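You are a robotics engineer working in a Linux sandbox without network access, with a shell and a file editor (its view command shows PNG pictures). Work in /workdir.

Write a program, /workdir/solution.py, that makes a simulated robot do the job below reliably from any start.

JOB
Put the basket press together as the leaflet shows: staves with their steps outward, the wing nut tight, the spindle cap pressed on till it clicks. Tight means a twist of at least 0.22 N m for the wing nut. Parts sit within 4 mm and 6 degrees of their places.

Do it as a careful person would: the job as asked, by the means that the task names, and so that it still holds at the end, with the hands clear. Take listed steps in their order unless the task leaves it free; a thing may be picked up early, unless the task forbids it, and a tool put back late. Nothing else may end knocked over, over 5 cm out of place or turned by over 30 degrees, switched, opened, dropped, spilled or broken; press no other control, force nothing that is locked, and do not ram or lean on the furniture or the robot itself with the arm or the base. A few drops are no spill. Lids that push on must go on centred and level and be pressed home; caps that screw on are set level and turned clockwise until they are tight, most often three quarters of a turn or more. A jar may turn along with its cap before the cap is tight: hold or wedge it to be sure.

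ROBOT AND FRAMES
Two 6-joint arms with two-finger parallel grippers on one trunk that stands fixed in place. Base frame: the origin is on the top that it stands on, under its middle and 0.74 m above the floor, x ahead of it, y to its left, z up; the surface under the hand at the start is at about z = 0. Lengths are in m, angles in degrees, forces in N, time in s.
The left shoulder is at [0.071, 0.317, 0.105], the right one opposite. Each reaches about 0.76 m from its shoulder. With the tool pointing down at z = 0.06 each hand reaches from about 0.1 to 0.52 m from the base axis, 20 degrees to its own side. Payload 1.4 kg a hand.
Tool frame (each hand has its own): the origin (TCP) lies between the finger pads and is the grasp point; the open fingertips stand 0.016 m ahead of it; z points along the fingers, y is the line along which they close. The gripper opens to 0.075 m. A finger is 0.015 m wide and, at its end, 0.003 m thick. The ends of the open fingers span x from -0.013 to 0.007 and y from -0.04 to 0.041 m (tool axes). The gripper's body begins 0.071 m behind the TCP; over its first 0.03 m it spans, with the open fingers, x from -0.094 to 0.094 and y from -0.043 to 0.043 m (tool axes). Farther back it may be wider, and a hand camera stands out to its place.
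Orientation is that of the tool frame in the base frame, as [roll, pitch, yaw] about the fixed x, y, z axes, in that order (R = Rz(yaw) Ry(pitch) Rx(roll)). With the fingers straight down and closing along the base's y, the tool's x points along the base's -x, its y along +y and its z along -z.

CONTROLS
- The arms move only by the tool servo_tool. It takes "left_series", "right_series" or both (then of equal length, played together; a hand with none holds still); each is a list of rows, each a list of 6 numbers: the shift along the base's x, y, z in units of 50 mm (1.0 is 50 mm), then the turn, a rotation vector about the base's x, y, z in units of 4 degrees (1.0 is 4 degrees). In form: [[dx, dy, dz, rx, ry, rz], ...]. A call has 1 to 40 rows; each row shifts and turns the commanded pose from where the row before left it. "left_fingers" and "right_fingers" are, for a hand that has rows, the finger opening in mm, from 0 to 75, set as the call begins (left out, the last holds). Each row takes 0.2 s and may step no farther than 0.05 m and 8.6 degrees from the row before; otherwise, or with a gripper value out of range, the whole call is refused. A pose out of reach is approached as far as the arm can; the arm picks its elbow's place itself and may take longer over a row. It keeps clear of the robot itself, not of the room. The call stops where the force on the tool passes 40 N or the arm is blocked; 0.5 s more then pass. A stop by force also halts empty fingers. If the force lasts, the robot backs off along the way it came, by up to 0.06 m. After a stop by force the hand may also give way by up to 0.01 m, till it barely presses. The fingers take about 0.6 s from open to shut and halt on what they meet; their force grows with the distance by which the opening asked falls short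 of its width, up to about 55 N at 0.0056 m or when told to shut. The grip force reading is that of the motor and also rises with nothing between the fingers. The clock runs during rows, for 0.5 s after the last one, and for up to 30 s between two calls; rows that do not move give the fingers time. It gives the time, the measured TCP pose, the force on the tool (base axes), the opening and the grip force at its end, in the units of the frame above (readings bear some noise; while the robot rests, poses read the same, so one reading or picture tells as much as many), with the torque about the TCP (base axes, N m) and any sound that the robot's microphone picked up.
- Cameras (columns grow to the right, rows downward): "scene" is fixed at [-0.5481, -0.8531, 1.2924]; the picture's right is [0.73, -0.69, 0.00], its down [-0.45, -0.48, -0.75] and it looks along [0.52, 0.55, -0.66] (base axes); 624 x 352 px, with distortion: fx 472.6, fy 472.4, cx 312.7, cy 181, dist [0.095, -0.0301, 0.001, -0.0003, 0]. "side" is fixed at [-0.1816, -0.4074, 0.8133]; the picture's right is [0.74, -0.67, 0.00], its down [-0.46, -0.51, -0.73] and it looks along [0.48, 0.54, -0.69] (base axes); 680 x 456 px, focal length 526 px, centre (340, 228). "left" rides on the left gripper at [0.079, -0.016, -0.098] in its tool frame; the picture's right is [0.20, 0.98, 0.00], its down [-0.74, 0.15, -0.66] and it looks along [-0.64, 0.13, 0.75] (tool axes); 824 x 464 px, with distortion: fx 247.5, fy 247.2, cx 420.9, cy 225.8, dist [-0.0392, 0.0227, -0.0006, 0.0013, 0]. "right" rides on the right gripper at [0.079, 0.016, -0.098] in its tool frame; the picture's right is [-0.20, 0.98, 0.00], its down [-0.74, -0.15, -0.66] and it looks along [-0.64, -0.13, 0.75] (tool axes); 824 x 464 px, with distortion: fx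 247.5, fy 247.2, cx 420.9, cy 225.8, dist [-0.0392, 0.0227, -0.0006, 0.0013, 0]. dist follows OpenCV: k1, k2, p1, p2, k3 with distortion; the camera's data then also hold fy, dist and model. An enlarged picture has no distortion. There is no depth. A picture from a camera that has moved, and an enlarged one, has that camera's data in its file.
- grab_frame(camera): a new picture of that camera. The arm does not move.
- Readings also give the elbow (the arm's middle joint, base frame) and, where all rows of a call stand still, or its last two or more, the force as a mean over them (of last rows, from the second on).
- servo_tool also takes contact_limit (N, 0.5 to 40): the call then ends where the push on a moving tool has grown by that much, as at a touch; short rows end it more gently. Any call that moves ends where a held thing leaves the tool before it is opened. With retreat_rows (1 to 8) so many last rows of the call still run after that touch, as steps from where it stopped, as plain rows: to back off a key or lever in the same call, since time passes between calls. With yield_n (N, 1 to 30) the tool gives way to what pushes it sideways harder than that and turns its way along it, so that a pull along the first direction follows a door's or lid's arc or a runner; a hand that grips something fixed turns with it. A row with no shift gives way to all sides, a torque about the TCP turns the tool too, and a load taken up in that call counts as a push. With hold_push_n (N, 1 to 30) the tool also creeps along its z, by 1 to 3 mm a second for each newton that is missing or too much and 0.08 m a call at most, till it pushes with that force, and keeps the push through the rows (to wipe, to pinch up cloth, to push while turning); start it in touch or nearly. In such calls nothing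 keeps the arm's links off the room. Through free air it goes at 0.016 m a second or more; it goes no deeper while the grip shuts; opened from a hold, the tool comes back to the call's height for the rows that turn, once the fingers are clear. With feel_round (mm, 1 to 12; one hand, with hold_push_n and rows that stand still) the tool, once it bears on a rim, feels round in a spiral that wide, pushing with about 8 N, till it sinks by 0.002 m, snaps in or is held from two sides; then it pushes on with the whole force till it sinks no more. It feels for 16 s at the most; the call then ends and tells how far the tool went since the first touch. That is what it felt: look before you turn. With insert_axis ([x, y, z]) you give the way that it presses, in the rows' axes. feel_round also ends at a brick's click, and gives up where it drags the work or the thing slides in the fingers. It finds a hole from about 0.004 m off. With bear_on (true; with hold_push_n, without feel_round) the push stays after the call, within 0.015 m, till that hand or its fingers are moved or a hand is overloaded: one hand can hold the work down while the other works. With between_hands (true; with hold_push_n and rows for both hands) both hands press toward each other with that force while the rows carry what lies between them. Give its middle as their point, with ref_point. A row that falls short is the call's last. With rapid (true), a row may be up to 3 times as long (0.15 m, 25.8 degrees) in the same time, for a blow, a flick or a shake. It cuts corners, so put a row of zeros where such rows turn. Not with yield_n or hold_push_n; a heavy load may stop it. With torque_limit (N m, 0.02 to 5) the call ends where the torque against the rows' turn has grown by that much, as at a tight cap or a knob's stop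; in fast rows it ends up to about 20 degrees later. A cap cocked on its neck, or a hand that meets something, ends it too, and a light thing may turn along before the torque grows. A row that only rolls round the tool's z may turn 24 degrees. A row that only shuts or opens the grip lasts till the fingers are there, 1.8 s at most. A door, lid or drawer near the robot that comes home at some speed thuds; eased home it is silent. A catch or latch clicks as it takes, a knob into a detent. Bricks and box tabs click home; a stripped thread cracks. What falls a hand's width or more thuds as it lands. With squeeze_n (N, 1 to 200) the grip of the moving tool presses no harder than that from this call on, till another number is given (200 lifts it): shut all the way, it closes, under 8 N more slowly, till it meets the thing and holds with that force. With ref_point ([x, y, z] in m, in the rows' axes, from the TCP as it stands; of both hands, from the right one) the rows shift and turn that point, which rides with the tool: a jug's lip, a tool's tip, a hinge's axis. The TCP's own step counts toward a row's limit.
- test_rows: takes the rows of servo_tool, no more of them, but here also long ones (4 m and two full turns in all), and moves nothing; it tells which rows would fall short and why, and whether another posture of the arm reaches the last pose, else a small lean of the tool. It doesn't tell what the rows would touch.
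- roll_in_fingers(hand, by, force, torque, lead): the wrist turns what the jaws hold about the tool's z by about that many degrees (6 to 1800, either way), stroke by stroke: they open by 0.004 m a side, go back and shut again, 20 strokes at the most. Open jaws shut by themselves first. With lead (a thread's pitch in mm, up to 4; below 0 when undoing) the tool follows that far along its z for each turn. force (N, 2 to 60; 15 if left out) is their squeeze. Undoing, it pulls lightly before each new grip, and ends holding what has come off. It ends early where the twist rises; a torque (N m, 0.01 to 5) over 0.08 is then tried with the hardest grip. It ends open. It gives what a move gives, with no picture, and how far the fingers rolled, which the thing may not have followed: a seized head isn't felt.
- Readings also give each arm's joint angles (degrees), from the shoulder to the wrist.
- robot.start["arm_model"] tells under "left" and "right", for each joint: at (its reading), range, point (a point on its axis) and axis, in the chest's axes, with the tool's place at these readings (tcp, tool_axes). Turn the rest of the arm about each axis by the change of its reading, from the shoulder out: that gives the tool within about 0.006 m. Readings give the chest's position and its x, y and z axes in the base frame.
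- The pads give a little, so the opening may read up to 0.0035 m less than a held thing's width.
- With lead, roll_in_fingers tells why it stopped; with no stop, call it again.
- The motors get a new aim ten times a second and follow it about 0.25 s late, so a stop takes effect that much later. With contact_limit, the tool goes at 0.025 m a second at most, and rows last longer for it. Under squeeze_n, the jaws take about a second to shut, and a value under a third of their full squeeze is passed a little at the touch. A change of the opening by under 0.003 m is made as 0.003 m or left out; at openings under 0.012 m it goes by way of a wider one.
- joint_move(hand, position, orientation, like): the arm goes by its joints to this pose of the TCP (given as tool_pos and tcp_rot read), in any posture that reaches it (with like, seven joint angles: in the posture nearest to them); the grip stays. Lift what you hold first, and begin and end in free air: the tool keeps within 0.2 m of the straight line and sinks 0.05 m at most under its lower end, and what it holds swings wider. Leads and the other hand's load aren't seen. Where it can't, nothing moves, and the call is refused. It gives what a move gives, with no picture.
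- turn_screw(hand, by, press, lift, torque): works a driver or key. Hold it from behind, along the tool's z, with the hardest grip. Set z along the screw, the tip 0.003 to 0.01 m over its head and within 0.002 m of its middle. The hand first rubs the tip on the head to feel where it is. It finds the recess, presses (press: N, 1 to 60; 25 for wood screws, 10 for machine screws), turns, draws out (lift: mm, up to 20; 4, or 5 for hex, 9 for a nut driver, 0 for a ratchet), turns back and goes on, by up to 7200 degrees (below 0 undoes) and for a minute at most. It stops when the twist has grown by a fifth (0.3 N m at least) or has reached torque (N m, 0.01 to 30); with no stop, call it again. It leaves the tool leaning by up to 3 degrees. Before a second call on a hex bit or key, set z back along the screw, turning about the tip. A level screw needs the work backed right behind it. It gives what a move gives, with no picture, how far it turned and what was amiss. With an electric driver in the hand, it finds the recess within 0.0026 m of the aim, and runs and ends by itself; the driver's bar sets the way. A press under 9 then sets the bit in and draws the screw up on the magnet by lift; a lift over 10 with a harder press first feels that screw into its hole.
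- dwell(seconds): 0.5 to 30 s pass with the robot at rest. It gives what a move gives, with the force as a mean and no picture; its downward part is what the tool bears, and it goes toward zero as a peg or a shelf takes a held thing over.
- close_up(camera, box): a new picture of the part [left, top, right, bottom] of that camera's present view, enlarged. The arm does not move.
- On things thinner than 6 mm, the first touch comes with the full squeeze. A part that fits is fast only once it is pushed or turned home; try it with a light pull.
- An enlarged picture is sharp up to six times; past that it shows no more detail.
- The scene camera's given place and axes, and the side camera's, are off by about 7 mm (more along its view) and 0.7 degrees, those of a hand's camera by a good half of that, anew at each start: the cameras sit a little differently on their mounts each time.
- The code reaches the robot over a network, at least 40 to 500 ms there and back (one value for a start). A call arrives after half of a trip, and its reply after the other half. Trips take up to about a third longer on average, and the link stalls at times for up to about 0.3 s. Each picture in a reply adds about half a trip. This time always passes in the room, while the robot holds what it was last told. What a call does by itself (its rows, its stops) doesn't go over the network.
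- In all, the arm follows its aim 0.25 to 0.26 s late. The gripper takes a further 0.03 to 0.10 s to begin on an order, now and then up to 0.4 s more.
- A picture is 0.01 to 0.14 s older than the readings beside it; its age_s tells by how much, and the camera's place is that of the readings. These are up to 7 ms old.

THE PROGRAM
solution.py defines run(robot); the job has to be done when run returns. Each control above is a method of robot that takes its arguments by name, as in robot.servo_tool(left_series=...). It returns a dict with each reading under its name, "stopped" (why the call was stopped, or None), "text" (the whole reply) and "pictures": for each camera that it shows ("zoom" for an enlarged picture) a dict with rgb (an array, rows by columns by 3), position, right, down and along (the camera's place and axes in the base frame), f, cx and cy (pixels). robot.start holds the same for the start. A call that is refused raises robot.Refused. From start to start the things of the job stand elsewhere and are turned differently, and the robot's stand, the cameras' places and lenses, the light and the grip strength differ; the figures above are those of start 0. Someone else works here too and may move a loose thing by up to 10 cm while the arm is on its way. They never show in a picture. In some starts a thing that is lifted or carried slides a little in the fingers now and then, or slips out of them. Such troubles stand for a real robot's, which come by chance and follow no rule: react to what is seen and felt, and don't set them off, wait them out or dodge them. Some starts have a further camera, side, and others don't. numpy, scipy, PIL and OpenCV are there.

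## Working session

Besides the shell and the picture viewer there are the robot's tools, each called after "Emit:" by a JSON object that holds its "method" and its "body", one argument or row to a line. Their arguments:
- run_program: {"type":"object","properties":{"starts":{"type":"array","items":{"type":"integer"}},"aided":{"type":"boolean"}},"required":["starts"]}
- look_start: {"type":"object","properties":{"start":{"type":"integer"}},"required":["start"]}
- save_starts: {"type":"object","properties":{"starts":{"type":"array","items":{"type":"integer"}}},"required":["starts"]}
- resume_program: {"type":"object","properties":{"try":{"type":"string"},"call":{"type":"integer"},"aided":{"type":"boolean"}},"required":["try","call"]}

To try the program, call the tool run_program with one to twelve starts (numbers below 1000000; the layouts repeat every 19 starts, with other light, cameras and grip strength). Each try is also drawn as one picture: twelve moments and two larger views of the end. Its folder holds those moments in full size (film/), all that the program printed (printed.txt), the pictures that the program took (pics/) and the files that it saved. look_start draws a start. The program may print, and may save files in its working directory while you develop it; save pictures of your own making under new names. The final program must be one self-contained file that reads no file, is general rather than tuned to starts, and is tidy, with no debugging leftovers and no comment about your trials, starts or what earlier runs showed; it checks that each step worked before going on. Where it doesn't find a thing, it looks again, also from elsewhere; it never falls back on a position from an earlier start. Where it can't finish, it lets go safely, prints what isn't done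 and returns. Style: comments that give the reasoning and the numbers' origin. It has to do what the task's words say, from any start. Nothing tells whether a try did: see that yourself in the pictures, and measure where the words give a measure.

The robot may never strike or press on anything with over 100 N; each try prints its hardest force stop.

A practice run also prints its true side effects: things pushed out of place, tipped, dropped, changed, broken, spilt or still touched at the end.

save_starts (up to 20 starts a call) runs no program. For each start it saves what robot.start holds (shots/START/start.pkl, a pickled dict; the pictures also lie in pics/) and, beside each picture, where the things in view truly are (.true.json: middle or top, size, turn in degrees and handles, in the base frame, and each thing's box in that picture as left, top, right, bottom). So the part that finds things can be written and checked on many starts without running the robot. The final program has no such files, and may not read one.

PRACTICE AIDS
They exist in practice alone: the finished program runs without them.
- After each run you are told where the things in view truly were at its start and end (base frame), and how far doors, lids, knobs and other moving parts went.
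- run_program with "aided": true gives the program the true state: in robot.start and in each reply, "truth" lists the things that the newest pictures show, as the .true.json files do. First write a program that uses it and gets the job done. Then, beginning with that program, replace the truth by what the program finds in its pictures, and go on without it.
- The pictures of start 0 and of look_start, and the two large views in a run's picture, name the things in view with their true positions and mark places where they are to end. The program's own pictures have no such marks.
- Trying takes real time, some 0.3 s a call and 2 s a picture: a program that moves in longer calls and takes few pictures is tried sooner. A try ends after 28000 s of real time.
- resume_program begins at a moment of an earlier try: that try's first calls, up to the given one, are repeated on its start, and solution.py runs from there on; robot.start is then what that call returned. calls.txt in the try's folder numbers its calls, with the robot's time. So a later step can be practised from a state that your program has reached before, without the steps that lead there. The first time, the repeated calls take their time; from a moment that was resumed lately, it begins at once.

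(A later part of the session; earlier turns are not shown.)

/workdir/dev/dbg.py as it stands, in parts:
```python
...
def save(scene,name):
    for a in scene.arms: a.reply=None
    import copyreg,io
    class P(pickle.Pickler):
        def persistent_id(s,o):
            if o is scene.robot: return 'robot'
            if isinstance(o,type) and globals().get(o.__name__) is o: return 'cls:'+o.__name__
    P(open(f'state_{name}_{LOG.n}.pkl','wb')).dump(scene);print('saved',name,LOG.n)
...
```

View /workdir/dev/f312d.png

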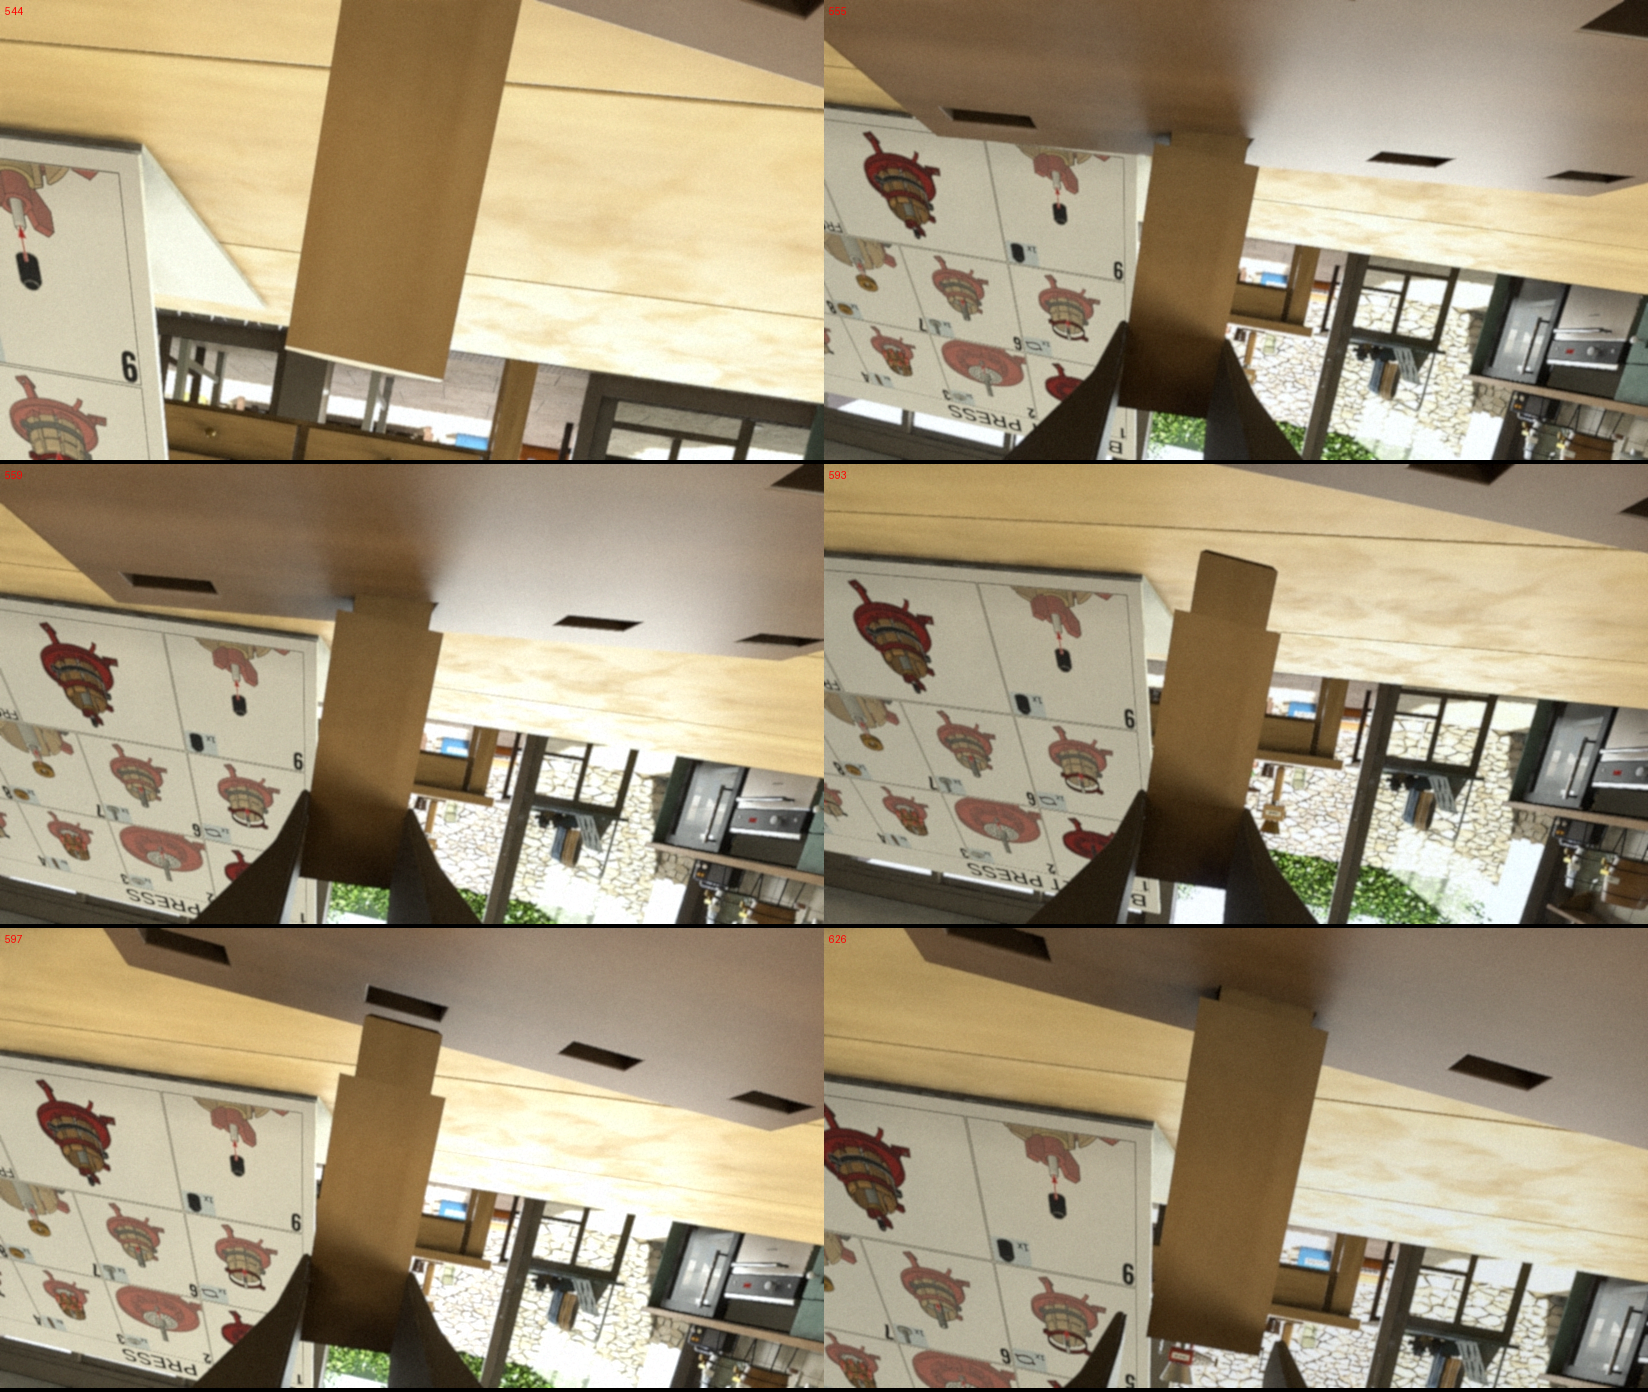

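```bash
cd /workdir; sed -n 2000,2565p solution.py
```

```text
# ---------------------------------------------------------------------------

# The leans from the vertical, in degrees, at which a hand takes a small part off the table.
STEEP = (-45, -35, -25, -15, 0, 15, 25, 35, 45)


class Grip:
    """The tool's pose in a part's frame, the width between the pads, and how far they open for it."""

    def __init__(self, T, width, slack=0.015):
        self.T, self.width, self.opening = T, width, min(width + slack, 0.075)


def grips(width, leans, heights, at=0.0, azimuths=(0,), aside=0.0):
    """Grips that close along a part's y, over x = at and y = aside, with the fingertips at these
    heights (all mm).

    With a positive lean the tool points toward the part's +x and has its camera underneath.
    """
    found = []
    for lean in leans:
        T = rot_y(180 - lean)
        lowest = apply(T, np.array([(6, 0, TIP), (-7.5, 0, TIP)]))[:, 2].min()
        x = at * np.sign(lean) - apply(T, (0, 0, 8))[0]
        found += [Grip(rot_z(azimuth) @ shift(x * MM, aside * MM, (height - lowest) * MM) @ T, width * MM)
                  for height in heights for azimuth in azimuths]
    return found


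class Part(Thing):
    """A loose part of the kit."""

    def __init__(self, name, shape, period, seat, grips, falls=(), spare=(), entry=SPINDLE_TOP, play=1.5):
        super().__init__(name, shape, None, period)
        self.falls = falls          # the turns that take it to the other ways it can lie
        self.last = None            # where to begin looking if it goes missing
        self.gripped = None         # its pose in the tool frame when it was last gripped
        self.seat = seat * MM       # the height of its foot once it is in place
        self.grips = grips
        self.spare = spare          # further grips, to move it to a better place or stand it up again
        self.entry = entry * MM     # the height at which its foot first meets the press
        self.play = play * MM       # how far off it may be lined up there


def hoop(name, inner, seat):
    """Over the staves a hoop has to be held by a lug; on the table its band will do too."""
    band = [grip for side in (-1, 1)
            for grip in grips(2.8, (-15, 10, 35), (3,), azimuths=(-50, 0, 50), aside=side * (inner + 1.4))]
    return Part(name, hoop_shape(inner, inner + 2.8, inner + 23.2), 180, seat,
                grips(10, (-45, -35, 35, 40, 45, 50), (2,), -inner - 18.2), (), band)


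def lying_grips(part, R, width, height, azimuths, offset):
    """Grips on a part that lies on the table after the turn R, so far from its middle along its own axes (mm)."""
    frame = shift(*np.array(offset) * MM) @ inverse(part.resting(R))
    return [Grip(frame @ grip.T, grip.width)
            for grip in grips(width, (-35, -15, 5, 25, 40, 50), (height,), azimuths=azimuths)]


def rim_grips(r, thickness):
    """Grips on a disc by its two faces, reaching 16 mm in from its edge."""
    return [Grip(shift(z=thickness / 2 * MM) @ rot_x(side) @ grip.T, grip.width)
            for grip in grips(thickness, (0,), (r - 16,)) for side in (-90, 90)]


def stave():
    """Standing, a stave is taken by its top step. Lying, it is taken across its width, or by
    its faces if it is on its side; its three steps are 16.5, 13 and 8.6 mm thick."""
    back, front, *sides = falls = [rot_y(-90), rot_y(96), rot_x(90), rot_x(-90)]
    top = grips(8.6, (10, 15, 20, 25, 30, 36), (73,), azimuths=(90, -90))
    low = [grip for side in (-1, 1) for grip in grips(13, (0, 15, 30), (45,), azimuths=(90 * side,), aside=-2.5 * side)]
    part = Part("stave", stave_shape(), 360, DISH_FLOOR, top, falls, low, SOCKET_TOP, 1.0)
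    for along, thickness in ((-22, 16.5), (3, 13), (28, 8.6)):
        for R in (back, front):
            part.spare += lying_grips(part, R, 31, 2, (0, 180), (0, 0, along))
        for R in sides:
            part.spare += lying_grips(part, R, thickness, 10, (90, -90), ((thickness - 16.5) / 2, 0, along))
    return part


def wing_nut():
    """It is taken by its hub, or else by its wings. On its side it rolls till a wing is down."""
    sides = [rot_y(18) @ rot_x(90), rot_y(-18) @ rot_x(90)]
    tips = grips(57.3, (-135, -100, -60, *STEEP[::2], 60, 100, 135), (9,), azimuths=(90,))
    askew = grips(25, STEEP[2::2], (3,), azimuths=(-20, 20))
    part = Part("wing nut", nut_shape(), 180, 166.5, grips(25, STEEP, (3,)), [*sides, rot_x(90)],
                tips + askew + grips(7.6, (-15,), (11, 14), 23))
    for R in sides:
        part.spare += lying_grips(part, R, 57, 2, (90, -90), (0, 0, 5))
    return part


def kit():
    """The parts in the leaflet's order."""
    return [
        Part("drain plate", plate_shape(38, 3, 12, 22, 6.7), 0, DISH_FLOOR,
             grips(24, (-50, -46, -42, -38, -34, 45, 50, 54), (6, 9)), (),
             grips(24, (-20, 0, 25), (6,)) + rim_grips(38, 3)),
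        *(stave() for _ in range(8)),
        hoop("wide hoop", 57.5, 68),
        hoop("narrow hoop", 53, 104),
        Part("press plate", plate_shape(40, 9, 12.9, 88, 7.5), 0, 58, grips(25.6, (-55, -45, 35, 45, 55), (62, 70)),
             [rot_y(109)], grips(25.6, (-85, -70, -20, 0, 20, 75, 85), (56,)) + rim_grips(40, 9)),
        Part("thrust collar", ring_shape(17, 10, 6.7), 0, 146, grips(34, STEEP, (2,), -3), [rot_y(90)],
             rim_grips(17, 10)),
        wing_nut(),
        Part("spindle cap", cap_shape(), 0, 178.5, grips(18, (15, 20, 25, 30), (4,)), [rot_y(90), rot_y(180)],
             grips(18, (-135, -60, *STEEP[::2], 60, 135), (4,), -3) + rim_grips(12, 21), play=0.5)]


# A carry that is more strained than this is not tried.
HOPELESS = 15
# What it counts to put a part down on the way and take it afresh.
REGRIP = 4


def strain(scene, arm, poses, heights, opening, skip):
    """How awkward it is to hold the tool at these heights over each pose: about 1 with room to
    spare, and without bound toward a joint's limit or a collision."""
    poses = np.array([shift(z=h) for h in heights]) @ np.reshape(poses, (-1, 1, 4, 4))
    q = arm.solve(poses)
    room = arm.room(q).reshape(poses.shape[:2])
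    clear = np.zeros(room.shape)
    # A hand that points upward has no place on a table.
    reached = (room > 1).all(1) & (poses[:, 0, 2, 2] < 0.1)
    if reached.any():
        clear[reached] = scene.clearance(arm, q.reshape(*room.shape, 6)[reached].reshape(-1, 6),
                                         min(opening, 0.075), skip, True).reshape(-1, len(heights))
    cost = 4 / np.maximum(room - 1, 1e-3) + 3 / np.maximum(clear / MM - 0.5, 1e-3)
    for failed in (angles for which, angles in scene.shunned if which is arm):
        apart = np.nan_to_num(np.linalg.norm(q - failed, axis=1)).reshape(room.shape) / DEG
        cost += 5 * np.exp(-(apart / 15) ** 2) + 1.5 * np.exp(-(apart / 40) ** 2)
    return cost


def pick_strain(scene, arm, part, poses, opening, gone=(), rise=0.0):
    """The same for taking a part up, where it may have to rise so far to come off the press."""
    return strain(scene, arm, poses, np.arange(0, rise + 0.013, 0.012), opening, [part, *gone]).max(1)


def place_strain(scene, arm, part, poses, width, seat):
    """The same for going down to a seat, and how far above it the hand has to let go."""
    top = max(part.entry - seat[2, 3], 0) + 0.008
    heights = np.linspace(0, top, 2 + int(top / 0.01))
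    steps = strain(scene, arm, poses, heights, width + 0.006, [part])
    # A height costs the worst that is met on the way down to it, and the drop that is left.
    cost = np.maximum.accumulate(steps[:, ::-1], 1)[:, ::-1]
    cost[:, 1:] += np.where(heights < top - 0.08, 2 + heights / 0.02, np.inf)[1:]
    return cost.min(1), heights[cost.argmin(1)]


class Plan:
    """One carry: the arm, its grip on the part, and the part's poses at either end."""

    def __init__(self, strain, arm, part, grip, source, goal, drop=0.0, final=True):
        self.strain, self.arm, self.part, self.grip = strain, arm, part, grip
        self.source, self.goal, self.drop = source, goal, drop
        self.final = final  # whether the goal is on the press

    def picking(self, scene):
        """The strain of taking the part up."""
        return pick_strain(scene, self.arm, self.part, self.source @ self.grip.T, self.grip.opening)[0]


def on_press(scene, T):
    return np.linalg.norm((T - scene.press.T)[:2, 3]) < 0.06 and T[2, 3] > 0.025


def rise_of(scene, part):
    """How far a part has to go straight up to come off the press."""
    return max(part.entry - part.T[2, 3], 0) * on_press(scene, part.T)


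def unblocked(scene, part, places):
    """Those of these places that no other part takes up or lies across."""
    points = np.vstack([part.skin.reshape(-1, 3) + UP * h for h in (0, 0.01, 0.02)])
    others = [other for other in scene.placed(part) if isinstance(other, Part) and "plate" not in other.name]
    return [T for T in places
            if all(other.shape.distance(apply(inverse(other.T) @ T, points)).min() > MM for other in others)]


def resting_places(scene, part, fallen=False):
    """Poses in which the part could be put down: free slots of the rack, or bare spots of the table."""
    spots = grid((0.12, 0.5), (-0.3, 0.56), 0.03).reshape(-1, 3)
    for thing in scene.placed(part):
        spots = spots[thing.shape.distance(apply(inverse(thing.T), spots + UP * 3 * MM)) > part.radius + 0.022]
    # Spots before the press are within reach of both arms.
    near = spots[np.argsort(np.linalg.norm(spots - scene.press.T[:3, 3] * (0.6, 0.4, 0), axis=1))][:60:2]
    some = scene.random.permutation(spots)[:10 * fallen]
    if part.name == "stave":
        places = unblocked(scene, part, scene.rack.T @ SLOTS)
    else:
        places = [shift(*p) @ attitude for p in [*near, *some] for attitude in part.attitudes(30)]
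    return np.array(places + [shift(*p) @ rot_z(yaw) @ attitude for R in part.falls for p in some
                              for yaw in [scene.random.uniform(0, 45)] for attitude in part.attitudes(45, R)])


def improvised(scene, part, count=12000):
    """Grips for a part in a tight spot: the usual ones, slid and swung at random between the pads."""
    usual, pads = [*part.grips, *part.spare], shift(-MM, 0, 11 * MM)
    picked = scene.random.integers(len(usual), size=count)
    changes = spins(1, scene.random.uniform(-math.pi, math.pi, count))
    changes[:, (0, 2), 3] = scene.random.normal(0, 0.3 * part.radius, (count, 2))
    tools = scene.random.choice(part.turns(), count) @ np.array([grip.T for grip in usual])[picked]
    tools, widths = tools @ pads @ changes @ inverse(pads), np.array([grip.width for grip in usual])[picked]
    found = []
    for width in np.unique(widths):
        # Both pads must still bear on the part, and no other place of the shut hand may.
        poses = tools[(widths == width) & ((part.T @ tools)[:, 2, 2] < 0.1)]
        for side in (-1, 1):
            poses = poses[part.shape.distance((poses @ pads @ (0, side * (width / 2 - 0.6 * MM), 0, 1))[:, :3]) < 0]
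        hand = hand_skin(round(width / MM) + 3, 1).reshape(-1, 3)
        poses = np.array([T for T in poses[:600] if part.shape.distance(apply(T, hand)).min() > 0])
        for arm, slack in itertools.product(scene.arms, (0.008, 0.015) if len(poses) else ()):
            costs = pick_strain(scene, arm, part, part.T @ poses, width + slack, (), rise_of(scene, part))
            found += [(cost + (slack < 0.01), Grip(T, width, slack))
                      for cost, T in zip(costs, poses) if cost < HOPELESS]
    # Among those with room enough, variety counts for more than the last millimetre.
    return [grip for _, grip in sorted(found, key=lambda pair: pair[0] + scene.random.uniform(0, 2))[:24]]


def best_carry(scene, part, seats, choice):
    """The least strained way, by this choice of grips, to take a part to any of these poses in its seat.

    Where no grip serves well at both ends, this is the first leg, to a place where it is taken afresh.
    Gives None where there is no way.
    """
    fallen, sources = tilt_of(part.T) > 15, part.T @ part.turns()
    holds = [(arm, grip) for arm in scene.arms for grip in choice]
    picks = np.array([pick_strain(scene, arm, part, sources @ grip.T, grip.opening, (), rise_of(scene, part))
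                      for arm, grip in holds])
    places, drops = np.array([place_strain(scene, arm, part, seats @ grip.T, grip.width, seats[0])
                              for arm, grip in holds]).transpose(1, 0, 2)
    places += [[REGRIP * (grip not in part.grips)] for _, grip in holds]
    # For each hold, the strain that is still to come once the part is in the hand.
    onward, stands = places.min(1), resting_places(scene, part, fallen)
    if (picks.min(1) + onward).min() > REGRIP + 3 and len(stands):
        poses = stands[:, None] @ part.turns()
        there = np.array([pick_strain(scene, arm, part, poses @ grip.T, grip.opening)
                          for arm, grip in holds]).reshape(len(holds), *poses.shape[:2])
        for _ in range(3 if fallen else 1):
            by_way = there.min(2) + (there.min(2) + onward[:, None]).min(0) + REGRIP * (2 - stands[:, 2, 2])
            onward = np.minimum(onward, by_way.min(1))
    k = (picks.min(1) + onward).argmin()
    (arm, grip), i = holds[k], picks[k].argmin()
    if max(picks[k, i], onward[k] / 3) > HOPELESS:
        return None
    if onward[k] == places[k].min():
        j = places[k].argmin()
        return Plan(picks[k, i] + onward[k], arm, part, grip, sources[i], seats[j], drops[k, j])
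    j = by_way[k].argmin()
    return Plan(picks[k, i] + onward[k], arm, part, grip, sources[i], poses[j, there[k, j].argmin()], final=False)


def plan_carry(scene, part, seats):
    """The same by the usual grips or, where those have too little room, by improvised ones."""
    usual = [*part.grips, *part.spare]
    plan = best_carry(scene, part, seats, usual)
    if plan is None or plan.picking(scene) > 6:
        plan = best_carry(scene, part, seats, usual + improvised(scene, part)) or plan
    return plan


def plan_stave(scene, staves, seats):
    """The next stave to carry, such that each of the others still has a socket that suits it."""
    arm, holds = scene.left, np.array([grip.T for grip in staves[0].grips])
    width, opening = staves[0].grips[0].width, staves[0].grips[0].opening

    def carries(some):
        options = [(stave, unblocked(scene, stave, seats)) for stave in some]
        return [plan for stave, free in options if free for plan in [plan_carry(scene, stave, np.array(free))] if plan]

    standing = [stave for stave in staves if tilt_of(stave.T) < 15]
    odd = carries([stave for stave in staves if stave not in standing])
    # A fallen one may be in the others' way, so it goes first if it can be taken with ease.
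    plans = [(-np.inf, plan) for plan in odd if plan.picking(scene) < 4]
    if standing:
        now, later = (np.array([pick_strain(scene, arm, stave, stave.T @ holds, opening, gone)
                                for stave in standing]) for gone in ((), standing))
        places = np.array([place_strain(scene, arm, staves[0], seat @ holds, width, seat)[0] for seat in seats])
        best = np.minimum((later[:, None] + places).min(2), 2 * HOPELESS)
        for i, j in zip(*linear_sum_assignment(best)):
            k, stave = (now[i] + places[j]).argmin(), standing[i]
            plan = Plan(now[i, k] + places[j, k], arm, stave, stave.grips[k], stave.T, seats[j])
            if plan.strain < HOPELESS and unblocked(scene, stave, seats[j:j + 1]):
                plans.append((plan.strain - 0.9 * best[i, j], plan))
    plans = plans or [(plan.strain, plan) for plan in odd + carries(standing)]
    return min(plans, key=lambda pair: pair[0])[1] if plans else None


# ---------------------------------------------------------------------------
# Picking up and setting down.
# ---------------------------------------------------------------------------

# Shut on nothing the fingers read 0, and on a hoop's band, the thinnest thing, 2.7 mm.
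EMPTY = 1.0 * MM


def nearest_turn(part, T, like):
    """Of the poses that look the same as T, the one whose heading is nearest to that of like."""
    angle = yaw_of(inverse(T) @ like)
    return T @ rot_z(angle - wrap(angle, part.period) if part.period else angle)


def take_hold(scene, plan):
    """Close the fingers on a resting part by the planned grip. Gives the tool's pose."""
    arm, part, grip = plan.arm, plan.part, plan.grip
    opening, part.last = grip.opening, part.middle()
    scene.park(scene.other(arm))
    if abs(arm.opening - opening) > 3 * MM:
        arm.grip(opening)
    way = scene.way_out(arm, plan.source @ grip.T, 0.008)
    # This posture counts as one that failed until the fingers hold the part.
    scene.shunned.append((arm, arm.solve(way[0])[0]))
    scene.travel(arm, arm.solve(way[-1])[0])
    if not inspect(scene, arm, part, any_turn=True):
        part.T = None
        raise Trouble(f"the {part.name} is not where it was")
    seen = nearest_turn(part, part.T, plan.source)
    if np.linalg.norm(gap(plan.source, seen)[3:]) > 15 * DEG:
        scene.shunned.pop()
        raise Trouble(f"the {part.name} has been turned")
    goal = (seen if tilt_of(seen) > ASKEW else upright(seen)) @ grip.T
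    way = [goal @ inverse(way[0]) @ T for T in way[::-1]]
    if arm.room(arm.solve(way)).min() < -2 or not arm.allows(arm.solve(way)):
        raise Trouble(f"the {arm.hand} arm cannot get down to the {part.name}")
    arm.settle(way[-3], 1.5 * MM, arm.line(way[0]) + way[1:-2])
    stopped = arm.settle(goal, 1.2 * MM, way[-2:])
    short = arm.T[2, 3] - goal[2, 3]
    if stopped and MM < short < 6 * MM:
        # The fingertips have met the table a little early; pressing on it pushes them aside.
        goal = shift(z=short + 0.7 * MM) @ goal
        stopped = arm.settle(goal, 1.5 * MM)
    if not stopped:
        arm.grip(0)
    # The pads give, so the opening reads up to 3.5 mm less than the width.
    if stopped or not max(grip.width - 4 * MM, EMPTY) < arm.opening < grip.width + 3 * MM:
        part.T = None
        arm.grip(opening)
        arm.follow(way[::-1])
        raise Trouble(f"the fingers did not close on the {part.name}: {stopped or 'the width is wrong'}")
    scene.shunned.pop()
    part.T, part.gripped = None, inverse(grip.T)
    arm.held = (part, part.gripped)
    return goal


def lift(scene, arm, T):
    """Raise the load from tool pose T into the open; off the spindle it goes straight up."""
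    part, held = arm.held
    if part.name == "stave" and ASKEW < tilt_of(T @ held) < 25:
        # Leaning in its slot, a stave is wedged and would take the rack along.
        T = about(apply(T @ held, (0, 0, 5 * MM)), np.cross((T @ held)[:3, 2], UP)) @ T
        arm.follow(arm.line(T) + [T] * 6, 1.5)
    straight = part.entry + 5 * MM - (T @ held)[2, 3] if on_press(scene, T @ held) else 0
    # What has rolled under something is drawn out sideways.
    low, high = scene.clearance(arm, arm.solve([T, shift(z=0.02) @ T]))
    way = scene.way_out(arm, T, max(straight, 3 * MM if high < min(low, 0) - 2 * MM else 0.02))
    stopped = arm.settle(way[-1], 0.012, way)
    if stopped:
        raise Trouble(f"the {part.name} does not lift: {stopped}")


def look_at_load(scene, arm, also=np.zeros((0, 3))):
    """Find how the part sits in the fingers, from a close-up that also takes in these points."""
    part, held = arm.held
    picture = arm.picture(np.vstack([part.outline(arm.T @ held), also]), 0.012)
    pads = shift(z=8 * MM)

    def fitted(spread, starts):
        load, rest = Link(pads, spread), Link(inverse(pads) @ part.gripped)
        view = scene.view(arm, picture, None, [Item(part.shape, Link(arm.T), load, rest)])
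        fit = best_fit([view], load, [T @ inverse(rest.T) for T in starts], (1.5, 1, 0.5, 0.25))
        return fit.score(), load.T @ rest.T

    # Seen end on, a part fits many poses about equally well, so it counts as sitting much as it
    # was gripped unless the picture clearly shows that it slid or swung in the plane of the pads.
    score, T = fitted((1, 0.7, 1, 0.5, 0.7, 0.5), [part.gripped, held])
    view = scene.view(arm, picture)
    slides = grid((-0.018, 0.018), (-0.018, 0.018), MM)[..., (0, 2, 1)]
    swings = [about(pads[:3, 3], (0, angle * DEG, 0)) @ held for angle in np.arange(-12, 13, 1.5)]
    maps = edge_maps(view, 0.7 * view.scale(part.middle(arm.T @ held)))
    scores = np.array([sweep(view, maps, part.shape, arm.T @ swung, slides.reshape(-1, 3) @ arm.T[:3, :3].T)
                       for swung in swings]).reshape(len(swings), *slides.shape[:2])
    slid_score, slid = fitted((8, 1, 8, 1, 8, 1), [T] + [shift(*slides[i, j]) @ swings[scores[:, i, j].argmax()]
                                                         for i, j in peaks(scores.max(0), 3, 3)])
    if slid_score > score + 0.05:
        score, T, part.gripped = slid_score, slid, slid
    # True fits score 0.45 to 0.8.
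    if score < 0.38:
        raise Trouble(f"the {part.name} cannot be made out in the fingers")
    arm.held = (part, T)
    return picture


def look_at_base(scene, arm, base, close_up):
    """The change that takes true poses to those that the arm's model needs hereabouts, from how
    the press or the rack shows. Where the close-up has too little of it, a wider picture is taken."""
    part, held = arm.held
    for wide in (False, True):
        hand = Link(arm.T, (1.5, 1.5, 2, 0.6, 0.6, 0.4))
        items = [Item(part.shape, hand, Link(held), fitted=False, margin=MM), Item(base.shape, Link(base.T))]
        view = scene.view(arm, arm.picture(base.outline()) if wide else close_up, hand, items, [base])
        offsets = grid((-0.006, 0.006), (-0.006, 0.006), 0.75 * MM) @ chain_pose(view.chain)[:3, :3].T
        maps = edge_maps(view, 0.6 * view.scale(base.middle()))
        scores = sweep(view, maps, base.shape, base.T, offsets.reshape(-1, 3))
        starts = [shift(*-offsets[i, j]) @ arm.T for i, j in peaks(scores.reshape(offsets.shape[:2]), 2, 3)]
        fit = best_fit([view], hand, [arm.T] + starts)
        if fit.score() > 0.4 and fit.seen() > 30:
            return arm.T @ inverse(hand.T)
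    return np.eye(4)


def line_up(scene, arm, base, target):
    """Hold the part at the target pose, looking and correcting in turn. Gives the tool's pose for it."""
    part = arm.held[0]
    below = apply(target, [(x, y, -0.025) for x in (-0.02, 0.02) for y in (-0.02, 0.02)])
    for _ in range(5):
        change = look_at_base(scene, arm, base, look_at_load(scene, arm, below))
        now = inverse(change) @ arm.T @ arm.held[1]
        goal = change @ nearest_turn(part, target, now) @ inverse(arm.held[1])
        error = gap(now, nearest_turn(part, target, now))
        if np.linalg.norm(error[:2]) < part.play and abs(error[2]) < 2 * MM and np.linalg.norm(error[3:]) < DEG:
            return goal
        way = scene.way_out(arm, goal)[::-1] if np.linalg.norm(error[:3]) > 0.012 else [goal]
        arm.settle(goal, 1.2 * MM, arm.line(way[0]) + way[1:])
    if np.linalg.norm(error[:3] * (1, 1, 0.4)) + 0.06 * np.linalg.norm(error[3:]) > 5 * MM:
        raise Trouble(f"the {part.name} cannot be lined up")
    return goal


def foot_height(arm):
    return (arm.T @ arm.held[1])[2, 3]


def guided(arm):
    """Whether the load is so far down the spindle that it has nothing left to catch on."""
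    return "plate" in arm.held[0].name and 0.03 < foot_height(arm) < THREAD_TOP * MM - 0.016


def dab(arm, T, rings):
    """Lift a part that has caught at pose T and set it on again, ever farther around, till it sinks.

    Gives the shift at which it did, or None. Dragged sideways, it would stick and swing in the fingers.
    """
    caught = foot_height(arm)
    for radius, count in ((0, 1), (1.3 * MM, 6), (2.6 * MM, 9), (3.9 * MM, 12))[:rings + 1]:
        for angle in np.arange(count) * 2 * math.pi / count:
            aside = shift(radius * math.cos(angle), radius * math.sin(angle))
            poses = [shift(z=h * MM) @ aside @ T for h in (3, 3, 3, 3, 2, 1, 0, 0, 0, 0, 0)]
            arm.press(poses, (0, 0, 0, 0, 0, 0, 1, 2, 3, 3, 3), np.r_[np.ones(10) * 1.2, 0])
            if caught - foot_height(arm) > 2.2 * MM:
                return aside
    return None


def lower(arm, top, depth, push):
    """Go down from pose top, shaking so that nothing sticks. Tells how much of the depth is left."""
    done, usual_lag, start = 0.0, 0.0, (top @ arm.held[1])[2, 3]
    while done < depth + push + usual_lag - 0.5 * MM:
        # The command never gets far ahead, so a part that catches is pressed with a few newtons only.
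        depths = np.minimum(done + np.minimum(np.arange(1, 8), 4) * 2 * MM, depth + push + usual_lag)
        if arm.follow([shift(z=-d) @ top for d in depths], np.r_[np.ones(6) * 1.2, 0]):
            break
        done, sunk = depths[-1], start - foot_height(arm)
        if sunk > depth - 3.5 * MM:
            continue
        # A bore that rubs on the spindle makes the hand lag more.
        if done - sunk < usual_lag + (6 if guided(arm) else 3) * MM:
            usual_lag = (usual_lag + done - sunk) / 2
            continue
        aside = dab(arm, shift(z=-sunk - usual_lag) @ top, 1 if guided(arm) else 3)
        if aside is None:
            break
        top, done = aside @ top, start - foot_height(arm) + usual_lag
    sunk = start - foot_height(arm)
    # Pushing folds the wrist and slides the load along, so it is led back under where it began.
    arm.follow([shift(z=-sunk) @ top] * 7, np.r_[FADE[::2], 0])
    return depth - sunk


def release(scene, arm, part, place):
    """Let go of a part that should now be at this place, and look at it on the way up."""
    arm.held, part.T, part.last = None, place, place[:3, 3]
    arm.follow([arm.T] * 3, np.r_[1, 1, 0])
    arm.grip(arm.opening + 0.01)
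    way = scene.way_out(arm, arm.T, 0.016)
    arm.follow(way[:6], 1.0)
    found = inspect(scene, arm, part, 4 * MM)
    if way[6:]:
        arm.follow(way[6:])
    if not (found or inspect(scene, arm, part, any_turn=True)):
        part.T = None


def insert(scene, arm, base, seat, drop=0.0):
    """Carry the load over its seat on the press or in the rack, and lower it to so far above it.

    Where it catches, it starts afresh from the top.
    """
    part = arm.held[0]
    height = part.entry + 3 * MM - part.seat
    way = scene.way_out(arm, shift(z=height) @ seat @ inverse(arm.held[1]))
    scene.travel(arm, arm.solve(way[-1])[0])
    for attempt in range(3):
        top = line_up(scene, arm, base, shift(z=height) @ seat)
        left = lower(arm, top, height - drop, 0 if drop else 4 * MM)
        # A long bore can bind on the spindle in the soft wrist; let go, it slides the rest of the way.
        if left < 4 * MM or guided(arm) and left + drop < 0.04 + 0.02 * attempt:
            return
        arm.follow(arm.line(top) + [top] * 3, 1.0)
    raise Trouble(f"the {part.name} does not go down to its seat")


def set_down(scene, arm, place):
    """Put the held part down on the table, or into the rack."""
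    part, above = arm.held[0], shift(z=0.02) @ place
    if part.name == "stave" and tilt_of(place) < 30:
        insert(scene, arm, scene.rack, place)
    else:
        scene.travel(arm, arm.solve(scene.way_out(arm, above @ inverse(arm.held[1]))[-1])[0])
        with contextlib.suppress(Trouble):
            look_at_load(scene, arm)
        way = scene.way_out(arm, above @ inverse(arm.held[1]))[::-1]
        arm.settle(way[-1], 1.5 * MM, arm.line(way[0]) + way[1:])
        lower(arm, way[-1], 0.02, 2 * MM)
    release(scene, arm, part, place)


def put_aside(scene, arm):
    """Put down the part that the hand should hold, if it is still there."""
    part, held = arm.held
    arm.held, part.last = None, part.middle(arm.T @ held)
    arm.grip(0)
    if arm.opening > EMPTY:
        arm.held = (part, held)
        lift(scene, arm, arm.T)
        places = (resting_places(scene, part, True)[:, None] @ part.turns()).reshape(-1, 4, 4)
        costs = pick_strain(scene, arm, part, places @ inverse(held), arm.opening + 0.014)
        set_down(scene, arm, places[np.argmin(costs - REGRIP * places[:, 2, 2])])


def free_hand(scene, arm):
    """Leave the hand empty and drawn back, whatever it was doing."""
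    for _ in range(2):
        with contextlib.suppress(Trouble):
            if arm.held:
                put_aside(scene, arm)
    if arm.held:
        # It cannot be carried anywhere, so it is lowered onto whatever lies below.
        arm.follow(arm.line(shift(z=-foot_height(arm)) @ arm.T), contact_limit=6)
        arm.held = None
    if scene.clearance(arm, arm.q)[0] < 0.02:
        arm.grip(arm.opening + 0.01)
        arm.follow(scene.way_out(arm, arm.T, 0.008))
    scene.park(arm)


# ---------------------------------------------------------------------------
# The wing nut and the cap.
# ---------------------------------------------------------------------------

# The wrist cannot stand upright over the spindle, so the leaning hand circles it.
HEADINGS = np.arange(0, 360, 5)
```

```bash
cd /workdir; sed -n 2692,2795p solution.py; sed -n 936,1096p solution.py; sed -n 1940,2003p solution.py
```

```text
# A step is given up after so many mishaps, rather than wear the parts with ever more tries.
MISHAPS = 9


def seats_for(scene, part):
    """All poses in which a part of this kind is in its place."""
    if part.name == "stave":
        turns = spins(2, np.arange(0, 360, 45) * DEG) @ shift(SOCKET_CIRCLE * MM)
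    else:
        # The leaflet shows the hoops' lugs square to the spout; all else goes on at any turn.
        turns = spins(2, np.arange(90, 450, 180 if "hoop" in part.name else 7.5) * DEG)
    return scene.press.T @ shift(z=part.seat) @ turns


def sits_at(part, seat):
    """Whether a part was seen in this seat. The spindle or socket holds it sideways to a
    millimetre, so across the table the test only has to allow for the sighting's error."""
    error = np.abs(gap(seat, nearest_turn(part, part.T, seat)))
    return error[:2].max() < 6 * MM and error[2] < 4 * MM and error[3:].max() < 4 * DEG


def seat_next(scene, parts):
    """Make one carry toward putting these like parts in place. Tells whether all are there."""
    seats = seats_for(scene, parts[0])
    for part in parts:
        if part.T is None:
            find_again(scene, part, seats)
    is_cap = parts[0].name == "spindle cap"
    loose = [part for part in parts if not any(sits_at(part, seat) for seat in seats)
             or is_cap and not scene.clicked]
    if not loose:
        return True
    if len(parts) > 1:
        plan = plan_stave(scene, loose, [seat for seat in seats if not any(sits_at(p, seat) for p in parts)])
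    else:
        plan = plan_carry(scene, parts[0], seats)
    if plan is None:
        # What lies askew is looked for afresh, and the postures that failed get another chance.
        for part in loose:
            if len(loose) == 1 or tilt_of(part.T) > 15:
                part.last, part.T = part.middle(), None
        scene.shunned = []
        raise Trouble(f"no hand can take the {parts[0].name} to its seat")
    arm, plan.arm.heard = plan.arm, ""
    lift(scene, arm, take_hold(scene, plan))
    if not plan.final:
        set_down(scene, arm, plan.goal)
        return False
    insert(scene, arm, scene.press, plan.goal, plan.drop)
    # The grips that stand a fallen cap up do not bear the push; it is taken afresh for that.
    if is_cap and plan.grip in plan.part.grips:
        press_home(arm)
        scene.clicked = True
    release(scene, arm, plan.part, plan.goal)
    return False


def persist(scene, step, what, rounds):
    """Repeat a step till it tells that it is done. After a mishap it begins again with free hands."""
    mishaps = 0
    for _ in range(rounds):
        try:
            if step(scene, what):
                return
        except Trouble as trouble:
            mishaps += 1
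            if isinstance(trouble, Impasse) or mishaps > MISHAPS:
                raise
            print("Beginning again, since", trouble)
            for arm in sorted(scene.arms, key=lambda arm: scene.clearance(arm, arm.q)[0]):
                free_hand(scene, arm)
    raise Trouble(f"it did not work in {rounds} rounds")


def steps_of(parts):
    """The leaflet's steps: what each is called, its function, what it works on, and its rounds."""
    steps = []
    for name in dict.fromkeys(part.name for part in parts):
        alike = [part for part in parts if part.name == name]
        steps.append((f"fitting the {name}" + "s" * (len(alike) > 1), seat_next, alike, 2 * len(alike) + 12))
        if name == "wing nut":
            steps.append(("tightening the wing nut", screw_nut, alike[0], 6))
    return steps


def run(robot):
    scene, parts = Scene(robot), kit()
    steps = steps_of(parts)
    try:
        find_press(scene)
        find_kit(scene, parts)
        while steps:
            persist(scene, *steps[0][1:])
            steps.pop(0)
    except Exception as trouble:
        # Whatever went wrong, the hands have to let go and draw back.
        print(f"Stopping, since {trouble}. Not done:", ", ".join(step[0] for step in steps))
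    for arm in scene.arms:
        try:
            free_hand(scene, arm)
        except Trouble as trouble:
            print(f"The {arm.hand} hand is not drawn back, since {trouble}")
    if not steps:
        print("The press is put together.")
        self.torque = np.array(reply[self.hand + "_ft_torque"])
        self.reply = reply

    def rows(self, commands):
        """The robot's rows, in its units of 50 mm and 4 degrees, that lead through these commands."""
        poses = self.linkage.frames(np.vstack([self.command, commands]))[-1]
        return np.array([gap(A, B) / ([0.05] * 3 + [4 * DEG] * 3) for A, B in zip(poses, poses[1:])])

    def play(self, path, shake=0.0, fingers=None, **options):
        """Go through these joint angles, one to a row. Tells why it stopped early, if it did."""
        path = np.atleast_2d(path)
        swing = shake * (-1.0) ** np.arange(len(path))
        commands = path - self.bend(path) + swing[:, None] * STICTION
        # A row may step 50 mm and 8.6 degrees; longer steps are split.
        sizes = (np.linalg.norm(self.rows(commands).reshape(-1, 2, 3), axis=2) / (0.9, 2)).max(1)
        commands = np.vstack([np.linspace(a, b, int(size) + 2)[1:]
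                              for a, b, size in zip([self.command, *commands], commands, sizes)])
        if fingers is not None:
            options[self.hand + "_fingers"] = min(fingers / MM, 75)
        for first in range(0, len(commands), 40):
            options[self.hand + "_series"] = self.rows(commands[first:first + 40]).tolist()
            try:
                self.take_readings(self.robot.servo_tool(**options))
            except self.robot.Refused as refusal:
                raise Trouble(f"the {self.hand} arm's move was refused: {refusal}") from refusal
            self.command = commands[first:first + 40][-1]
            self.heard += "".join(line for line in self.reply["text"].splitlines() if line.startswith("heard"))
            stopped = self.reply["stopped"] or ("out of reach" in self.reply["text"] and "out of reach")
            if stopped:
                self.command = self.reading
                if self.held and "left the tool" in stopped:
                    raise Trouble(f"the {self.held[0].name} slipped in the fingers")
                return stopped
        return None

    def paced(self, corners, pace):
        """Joint angles by way of these corners. Given how many steps of 4 cm or 7 degrees that
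        way takes, the function pace gives the length of each row, in any unit."""
        corners = np.vstack([self.true_angles(self.command), corners])
        path = np.vstack([np.linspace(a, b, 25) for a, b in zip(corners, corners[1:])])
        tool = self.frames(path)[-1]
        swing = Rotation.from_matrix(tool[1:, :3, :3] @ tool[:-1, :3, :3].transpose(0, 2, 1)).magnitude()
        swing = np.maximum(swing, np.abs(np.diff(path, axis=0)).max(1))
        stride = np.linalg.norm(np.diff(tool[:, :3, 3], axis=0), axis=1)
        steps = np.r_[0, np.cumsum(np.maximum(stride / 0.04, swing / (7 * DEG)))]
        along = np.cumsum(pace(steps[-1]))
        return np.array([np.interp(along / along[-1] * steps[-1], steps, angles) for angles in path.T]).T

    def allows(self, corners):
        """Whether the robot's own guard lets the arm pass by way of these joint angles."""
        # The test overlooks a shortfall of 3 mm in each row, so the rows have to be long.
        path = self.paced(corners, lambda steps: np.ones(min(int(1.5 * steps) + 1, 40)))
        try:
            reply = self.robot.test_rows(**{self.hand + "_series": self.rows(path - self.bend(path)).tolist()})
        except self.robot.Refused:
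            return False
        return "fall short" not in reply["text"]

    def glide(self, corners, **options):
        """Go through free air by way of these joint angles, easing in and out, and slower with a load."""
        def pace(steps):
            rows = np.arange(int(steps * (1.5 if self.held else 1)) + 4)
            return np.minimum(np.minimum(rows, rows[::-1]) + 1, 4)

        stopped = self.play(self.paced(corners, pace), **options)
        # In free air only friction parts a joint from its command; anything more is sag or drift.
        self.command = self.reading + np.clip(self.command - self.reading, -np.abs(STICTION), np.abs(STICTION))
        return stopped

    def follow(self, poses, shake=0.0, **options):
        path = self.solve(poses)
        if self.room(path).min() < min(self.room(self.q[None])[0], 0) - 2:
            raise Trouble(f"the {self.hand} arm cannot reach along its path")
        return self.play(path, shake, **options)

    def line(self, T, stride=5 * MM):
        """Poses that lead straight to T, by at most this stride and 3 degrees to a row."""
        start = self.aim
        step = gap(start, T)
        count = 1 + int(max(np.linalg.norm(step[:3]) / stride, np.linalg.norm(step[3:]) / (3 * DEG)))
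        return [blend(start, T, (k + 1) / count) for k in range(count)]

    def settle(self, T, within=MM, way=()):
        """Bring the tool to pose T in free air, from close by or along a way of poses.

        Tells what kept it from getting there, if anything did.
        """
        foot, before, corrected = self.held[1] if self.held else np.eye(4), np.zeros(6), 0
        for attempt in range(5):
            stopped = self.follow([*way] + [T] * (len(FADE) + 1), np.r_[np.ones(len(way)), FADE, 0])
            if stopped:
                return stopped
            # A turn counts by what it does 3 cm away.
            miss, way = gap(self.T @ foot, T @ foot) * np.repeat((1, 0.03), 3), ()
            size = np.linalg.norm(miss[:3]) + np.linalg.norm(miss[3:])
            # A miss that outlasts its correction means contact; more would only press harder.
            if size > within + 3 * MM and miss @ before > 0.8 * before @ before:
                self.command = self.command - corrected
                return "something holds it back"
            # The shake shows where the command really leads, give or take 0.6 mm each time.
            correction = (self.reading - self.command) / (1 + attempt / 2)
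            self.command, corrected, before = self.command + correction, corrected + correction, miss
            if size < within:
                break
        return None

    def grip(self, opening, **options):
        """Set the fingers and give them a second."""
        self.play(np.repeat(self.true_angles(self.command), 5, axis=0), fingers=opening, **options)

    def eased(self, poses, pivot):
        """These tool poses, each tipped outward as far as the wrist's range needs.

        The pivot is a point in the tool frame.
        """
        points = poses[:, :3, :3] @ pivot + poses[:, :3, 3]
        axes = unit(np.cross(points - self.linkage.foot, UP))
        poses, tipped = poses.copy(), poses.copy()
        room = self.room(self.solve(poses))
        for _ in range(30):
            if room.min() >= 2:
                break
            tipped[:, :3, :3] = Rotation.from_rotvec(axes * 1.5 * DEG).as_matrix() @ tipped[:, :3, :3]
            tipped[:, :3, 3] = points - tipped[:, :3, :3] @ pivot
            now = self.room(self.solve(tipped))
            better = (room < 2) & (now > room)
            poses[better], room[better] = tipped[better], now[better]
        return poses

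    def press(self, poses, force, shake):
        """Follow these poses with the load's foot bearing down with this force (N).

        Each joint leads by just what its spring needs. A command that simply lay deeper would
        fold the soft wrist, and tip the load and slide it aside.
        """
        frames = self.frames(self.q)
        foot = (frames[-1][0] @ self.held[1])[:3, 3]
        torques = [np.cross(F[0, :3, k], foot - F[0, :3, 3]) @ -UP for F, k in zip(frames, Linkage.AXES)]
        return self.play(self.solve(poses) + np.reshape(force, (-1, 1)) * torques / STIFFNESS, shake)

    # -- Looking ------------------------------------------------------------

    def picture(self, points=None, margin=8 * MM):
        """A picture from the hand: the whole view, or a close-up that takes in these points."""
        if points is None:
            return self.robot.grab_frame(camera=self.hand)["pictures"][self.hand]
        view = View(self.lens, [Link(self.T @ self.mount)])
        around = np.vstack([np.eye(3), -np.eye(3)]) * margin
        at = np.clip(view.project((np.asarray(points)[:, None] + around).reshape(-1, 3)), 0, view.size)
        # Past six times a close-up shows no more.
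        half = view.size / 2 * np.clip((np.ptp(at, axis=0) / view.size).max(), 1 / 6, 0.99)
        middle = np.clip((at.min(0) + at.max(0)) / 2, half, view.size - half)
        box = [int(k) for k in (*(middle - half), *(middle + half))]
        return self.robot.close_up(camera=self.hand, box=box)["pictures"]["zoom"]

    def hand_items(self, link):
        """The hand's own parts, which hide things from a camera."""
        fingers = [Item(FINGERS[side], link, Link(shift(y=side * self.opening / 2)), fitted=False,
                        margin=1.5 * MM) for side in (-1, 1)]
        return fingers + [Item(PALM, link, fitted=False, margin=3 * MM)]

    return None


def see_rack(scene):
    """Look whether the rack, which stands loose, has been pushed. The staves in it go along."""
    arm, rack = scene.left, scene.rack
    for q in scene.viewpoints(arm, rack.middle(), (0.24, 0.34), (50, 88))[:3]:
        with contextlib.suppress(Trouble):
            scene.travel(arm, q)
        T, fit = measure(scene, arm, rack, rack.T, 0.03, 18, 0.3)
        if fit.score() > 0.42 and fit.seen() > 500:
            change = upright(T) @ inverse(rack.T)
            change[2, 3] = 0
            if np.abs(apply(change, rack.outline()) - rack.outline()).max() > 4 * MM:
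                slots = rack.T @ SLOTS
                for thing in scene.placed():
                    apart = np.linalg.norm(slots[:, :3, 3] - thing.T[:3, 3], axis=1)
                    if thing.name == "stave" and tilt_of(thing.T) < 15 and apart.min() < 0.025:
                        thing.T = change @ slots[apart.argmin()]
                rack.T = change @ rack.T
            return


def likely_poses(scene, part, seats):
    """Where a part may have slid in or caught, near the place where it was last known."""
    if part.name == "stave":
        see_rack(scene)
        likely = unblocked(scene, part, [*seats, *scene.rack.T @ SLOTS])
    else:
        likely = [shift(z=h) @ seats[0] for h in np.arange(-0.01, part.entry - part.seat + 0.005, 0.005)]
    return [T for T in likely if np.linalg.norm((T[:3, 3] - part.last)[:2]) < 0.07]


def find_again(scene, part, seats):
    """Find a part that was moved or has fallen: on or over its seats, in the rack, or anywhere around."""
    # The patch where it was last known comes first, then those around it.
    patches = np.r_[part.last[:2], 0.03] + grid((-0.48, 0.5), (-0.72, 0.75), 0.24).reshape(-1, 3)
    patches[:, :2] = np.clip(patches[:, :2], (0.1, -0.36), (0.5, 0.58))
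    patches = patches[np.argsort(np.linalg.norm((patches - part.last)[:, :2], axis=1))]
    patches = [p for k, p in enumerate(patches) if cdist([p], patches[:k]).min(initial=1) > 0.1]
    for arm in scene.arms:
        scene.park(arm)
    scene.floor = UNSEEN
    try:
        likely = likely_poses(scene, part, seats)
        for patch in 2 * [*patches[:5], *patches[:1], *patches[5:]]:
            near = likely if patch is patches[0] else []
            if near:
                part.T = look_on_press(scene, part, near)
            if part.T is None:
                part.T = rummage(scene, part, patch, near)
            if part.T is not None:
                return
    finally:
        scene.floor = 0.0
    raise Impasse(f"the {part.name} is nowhere to be seen")


# ---------------------------------------------------------------------------
# Choosing an arm and a grip that serve both to pick a part up and to set it down.
# ---------------------------------------------------------------------------

# The leans from the vertical, in degrees, at which a hand takes a small part off the table.
STEEP = (-45, -35, -25, -15, 0, 15, 25, 35, 45)
```

```bash
cd /workdir; python3 - <<'E'
from PIL import Image, ImageDraw
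import glob,os
ds=sorted(glob.glob('runs/047_start*'))
W=Image.new('RGB',(480*4,272*5))
for k,d in enumerate(ds):
    fs=sorted(glob.glob(d+'/film/*.png'))
    for j,f in enumerate((fs[0],fs[-1])):
        im=Image.open(f).convert('RGB').crop((0,19,640,381)).resize((480,272),Image.LANCZOS)
        ImageDraw.Draw(im).text((5,5),d[-3:]+' '+os.path.basename(f),fill=(255,0,0))
        W.paste(im,(480*((k%2)*2+j),272*(k//2)))
W.save('dev/f047_ends.png'); print(ds)
E
for d in runs/047_start*; do echo "== $d"; cat $d/printed.txt; cmp $d/solution.py solution.py; done; grep -nE "open\(|pickle|# dbg|truth" solution.py
```

```text
['runs/047_start310', 'runs/047_start311', 'runs/047_start312', 'runs/047_start313', 'runs/047_start314', 'runs/047_start315', 'runs/047_start316', 'runs/047_start317', 'runs/047_start318', 'runs/047_start320']
== runs/047_start310
Beginning again, since the spindle cap slipped in the fingers
The press is put together.
== runs/047_start311
Beginning again, since the fingers did not close on the narrow hoop: something holds it back
Beginning again, since the left arm cannot get down to the thrust collar
Beginning again, since the left arm cannot get down to the wing nut
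The press is put together.
== runs/047_start312
Beginning again, since the stave slipped in the fingers
Beginning again, since the fingers did not close on the wing nut: out of reach
The press is put together.
== runs/047_start313
Beginning again, since the stave slipped in the fingers
Beginning again, since the stave slipped in the fingers
Beginning again, since the thrust collar is not where it was
The press is put together.
== runs/047_start314
Beginning again, since the fingers did not close on the narrow hoop: the width is wrong
Beginning again, since the spindle cap slipped in the fingers
The press is put together.
== runs/047_start315
Beginning again, since the stave is not where it was
Beginning again, since the right arm cannot get down to the thrust collar
The press is put together.
== runs/047_start316
Beginning again, since the left arm cannot get down to the drain plate
The press is put together.
== runs/047_start317
The press is put together.
== runs/047_start318
The press is put together.
== runs/047_start320
The press is put together.
238:        """How far points are from the solids; never more than the truth, below 0 inside."""
834:    The readings differ from the truth by an offset and a sag in each joint and by how the whole
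```

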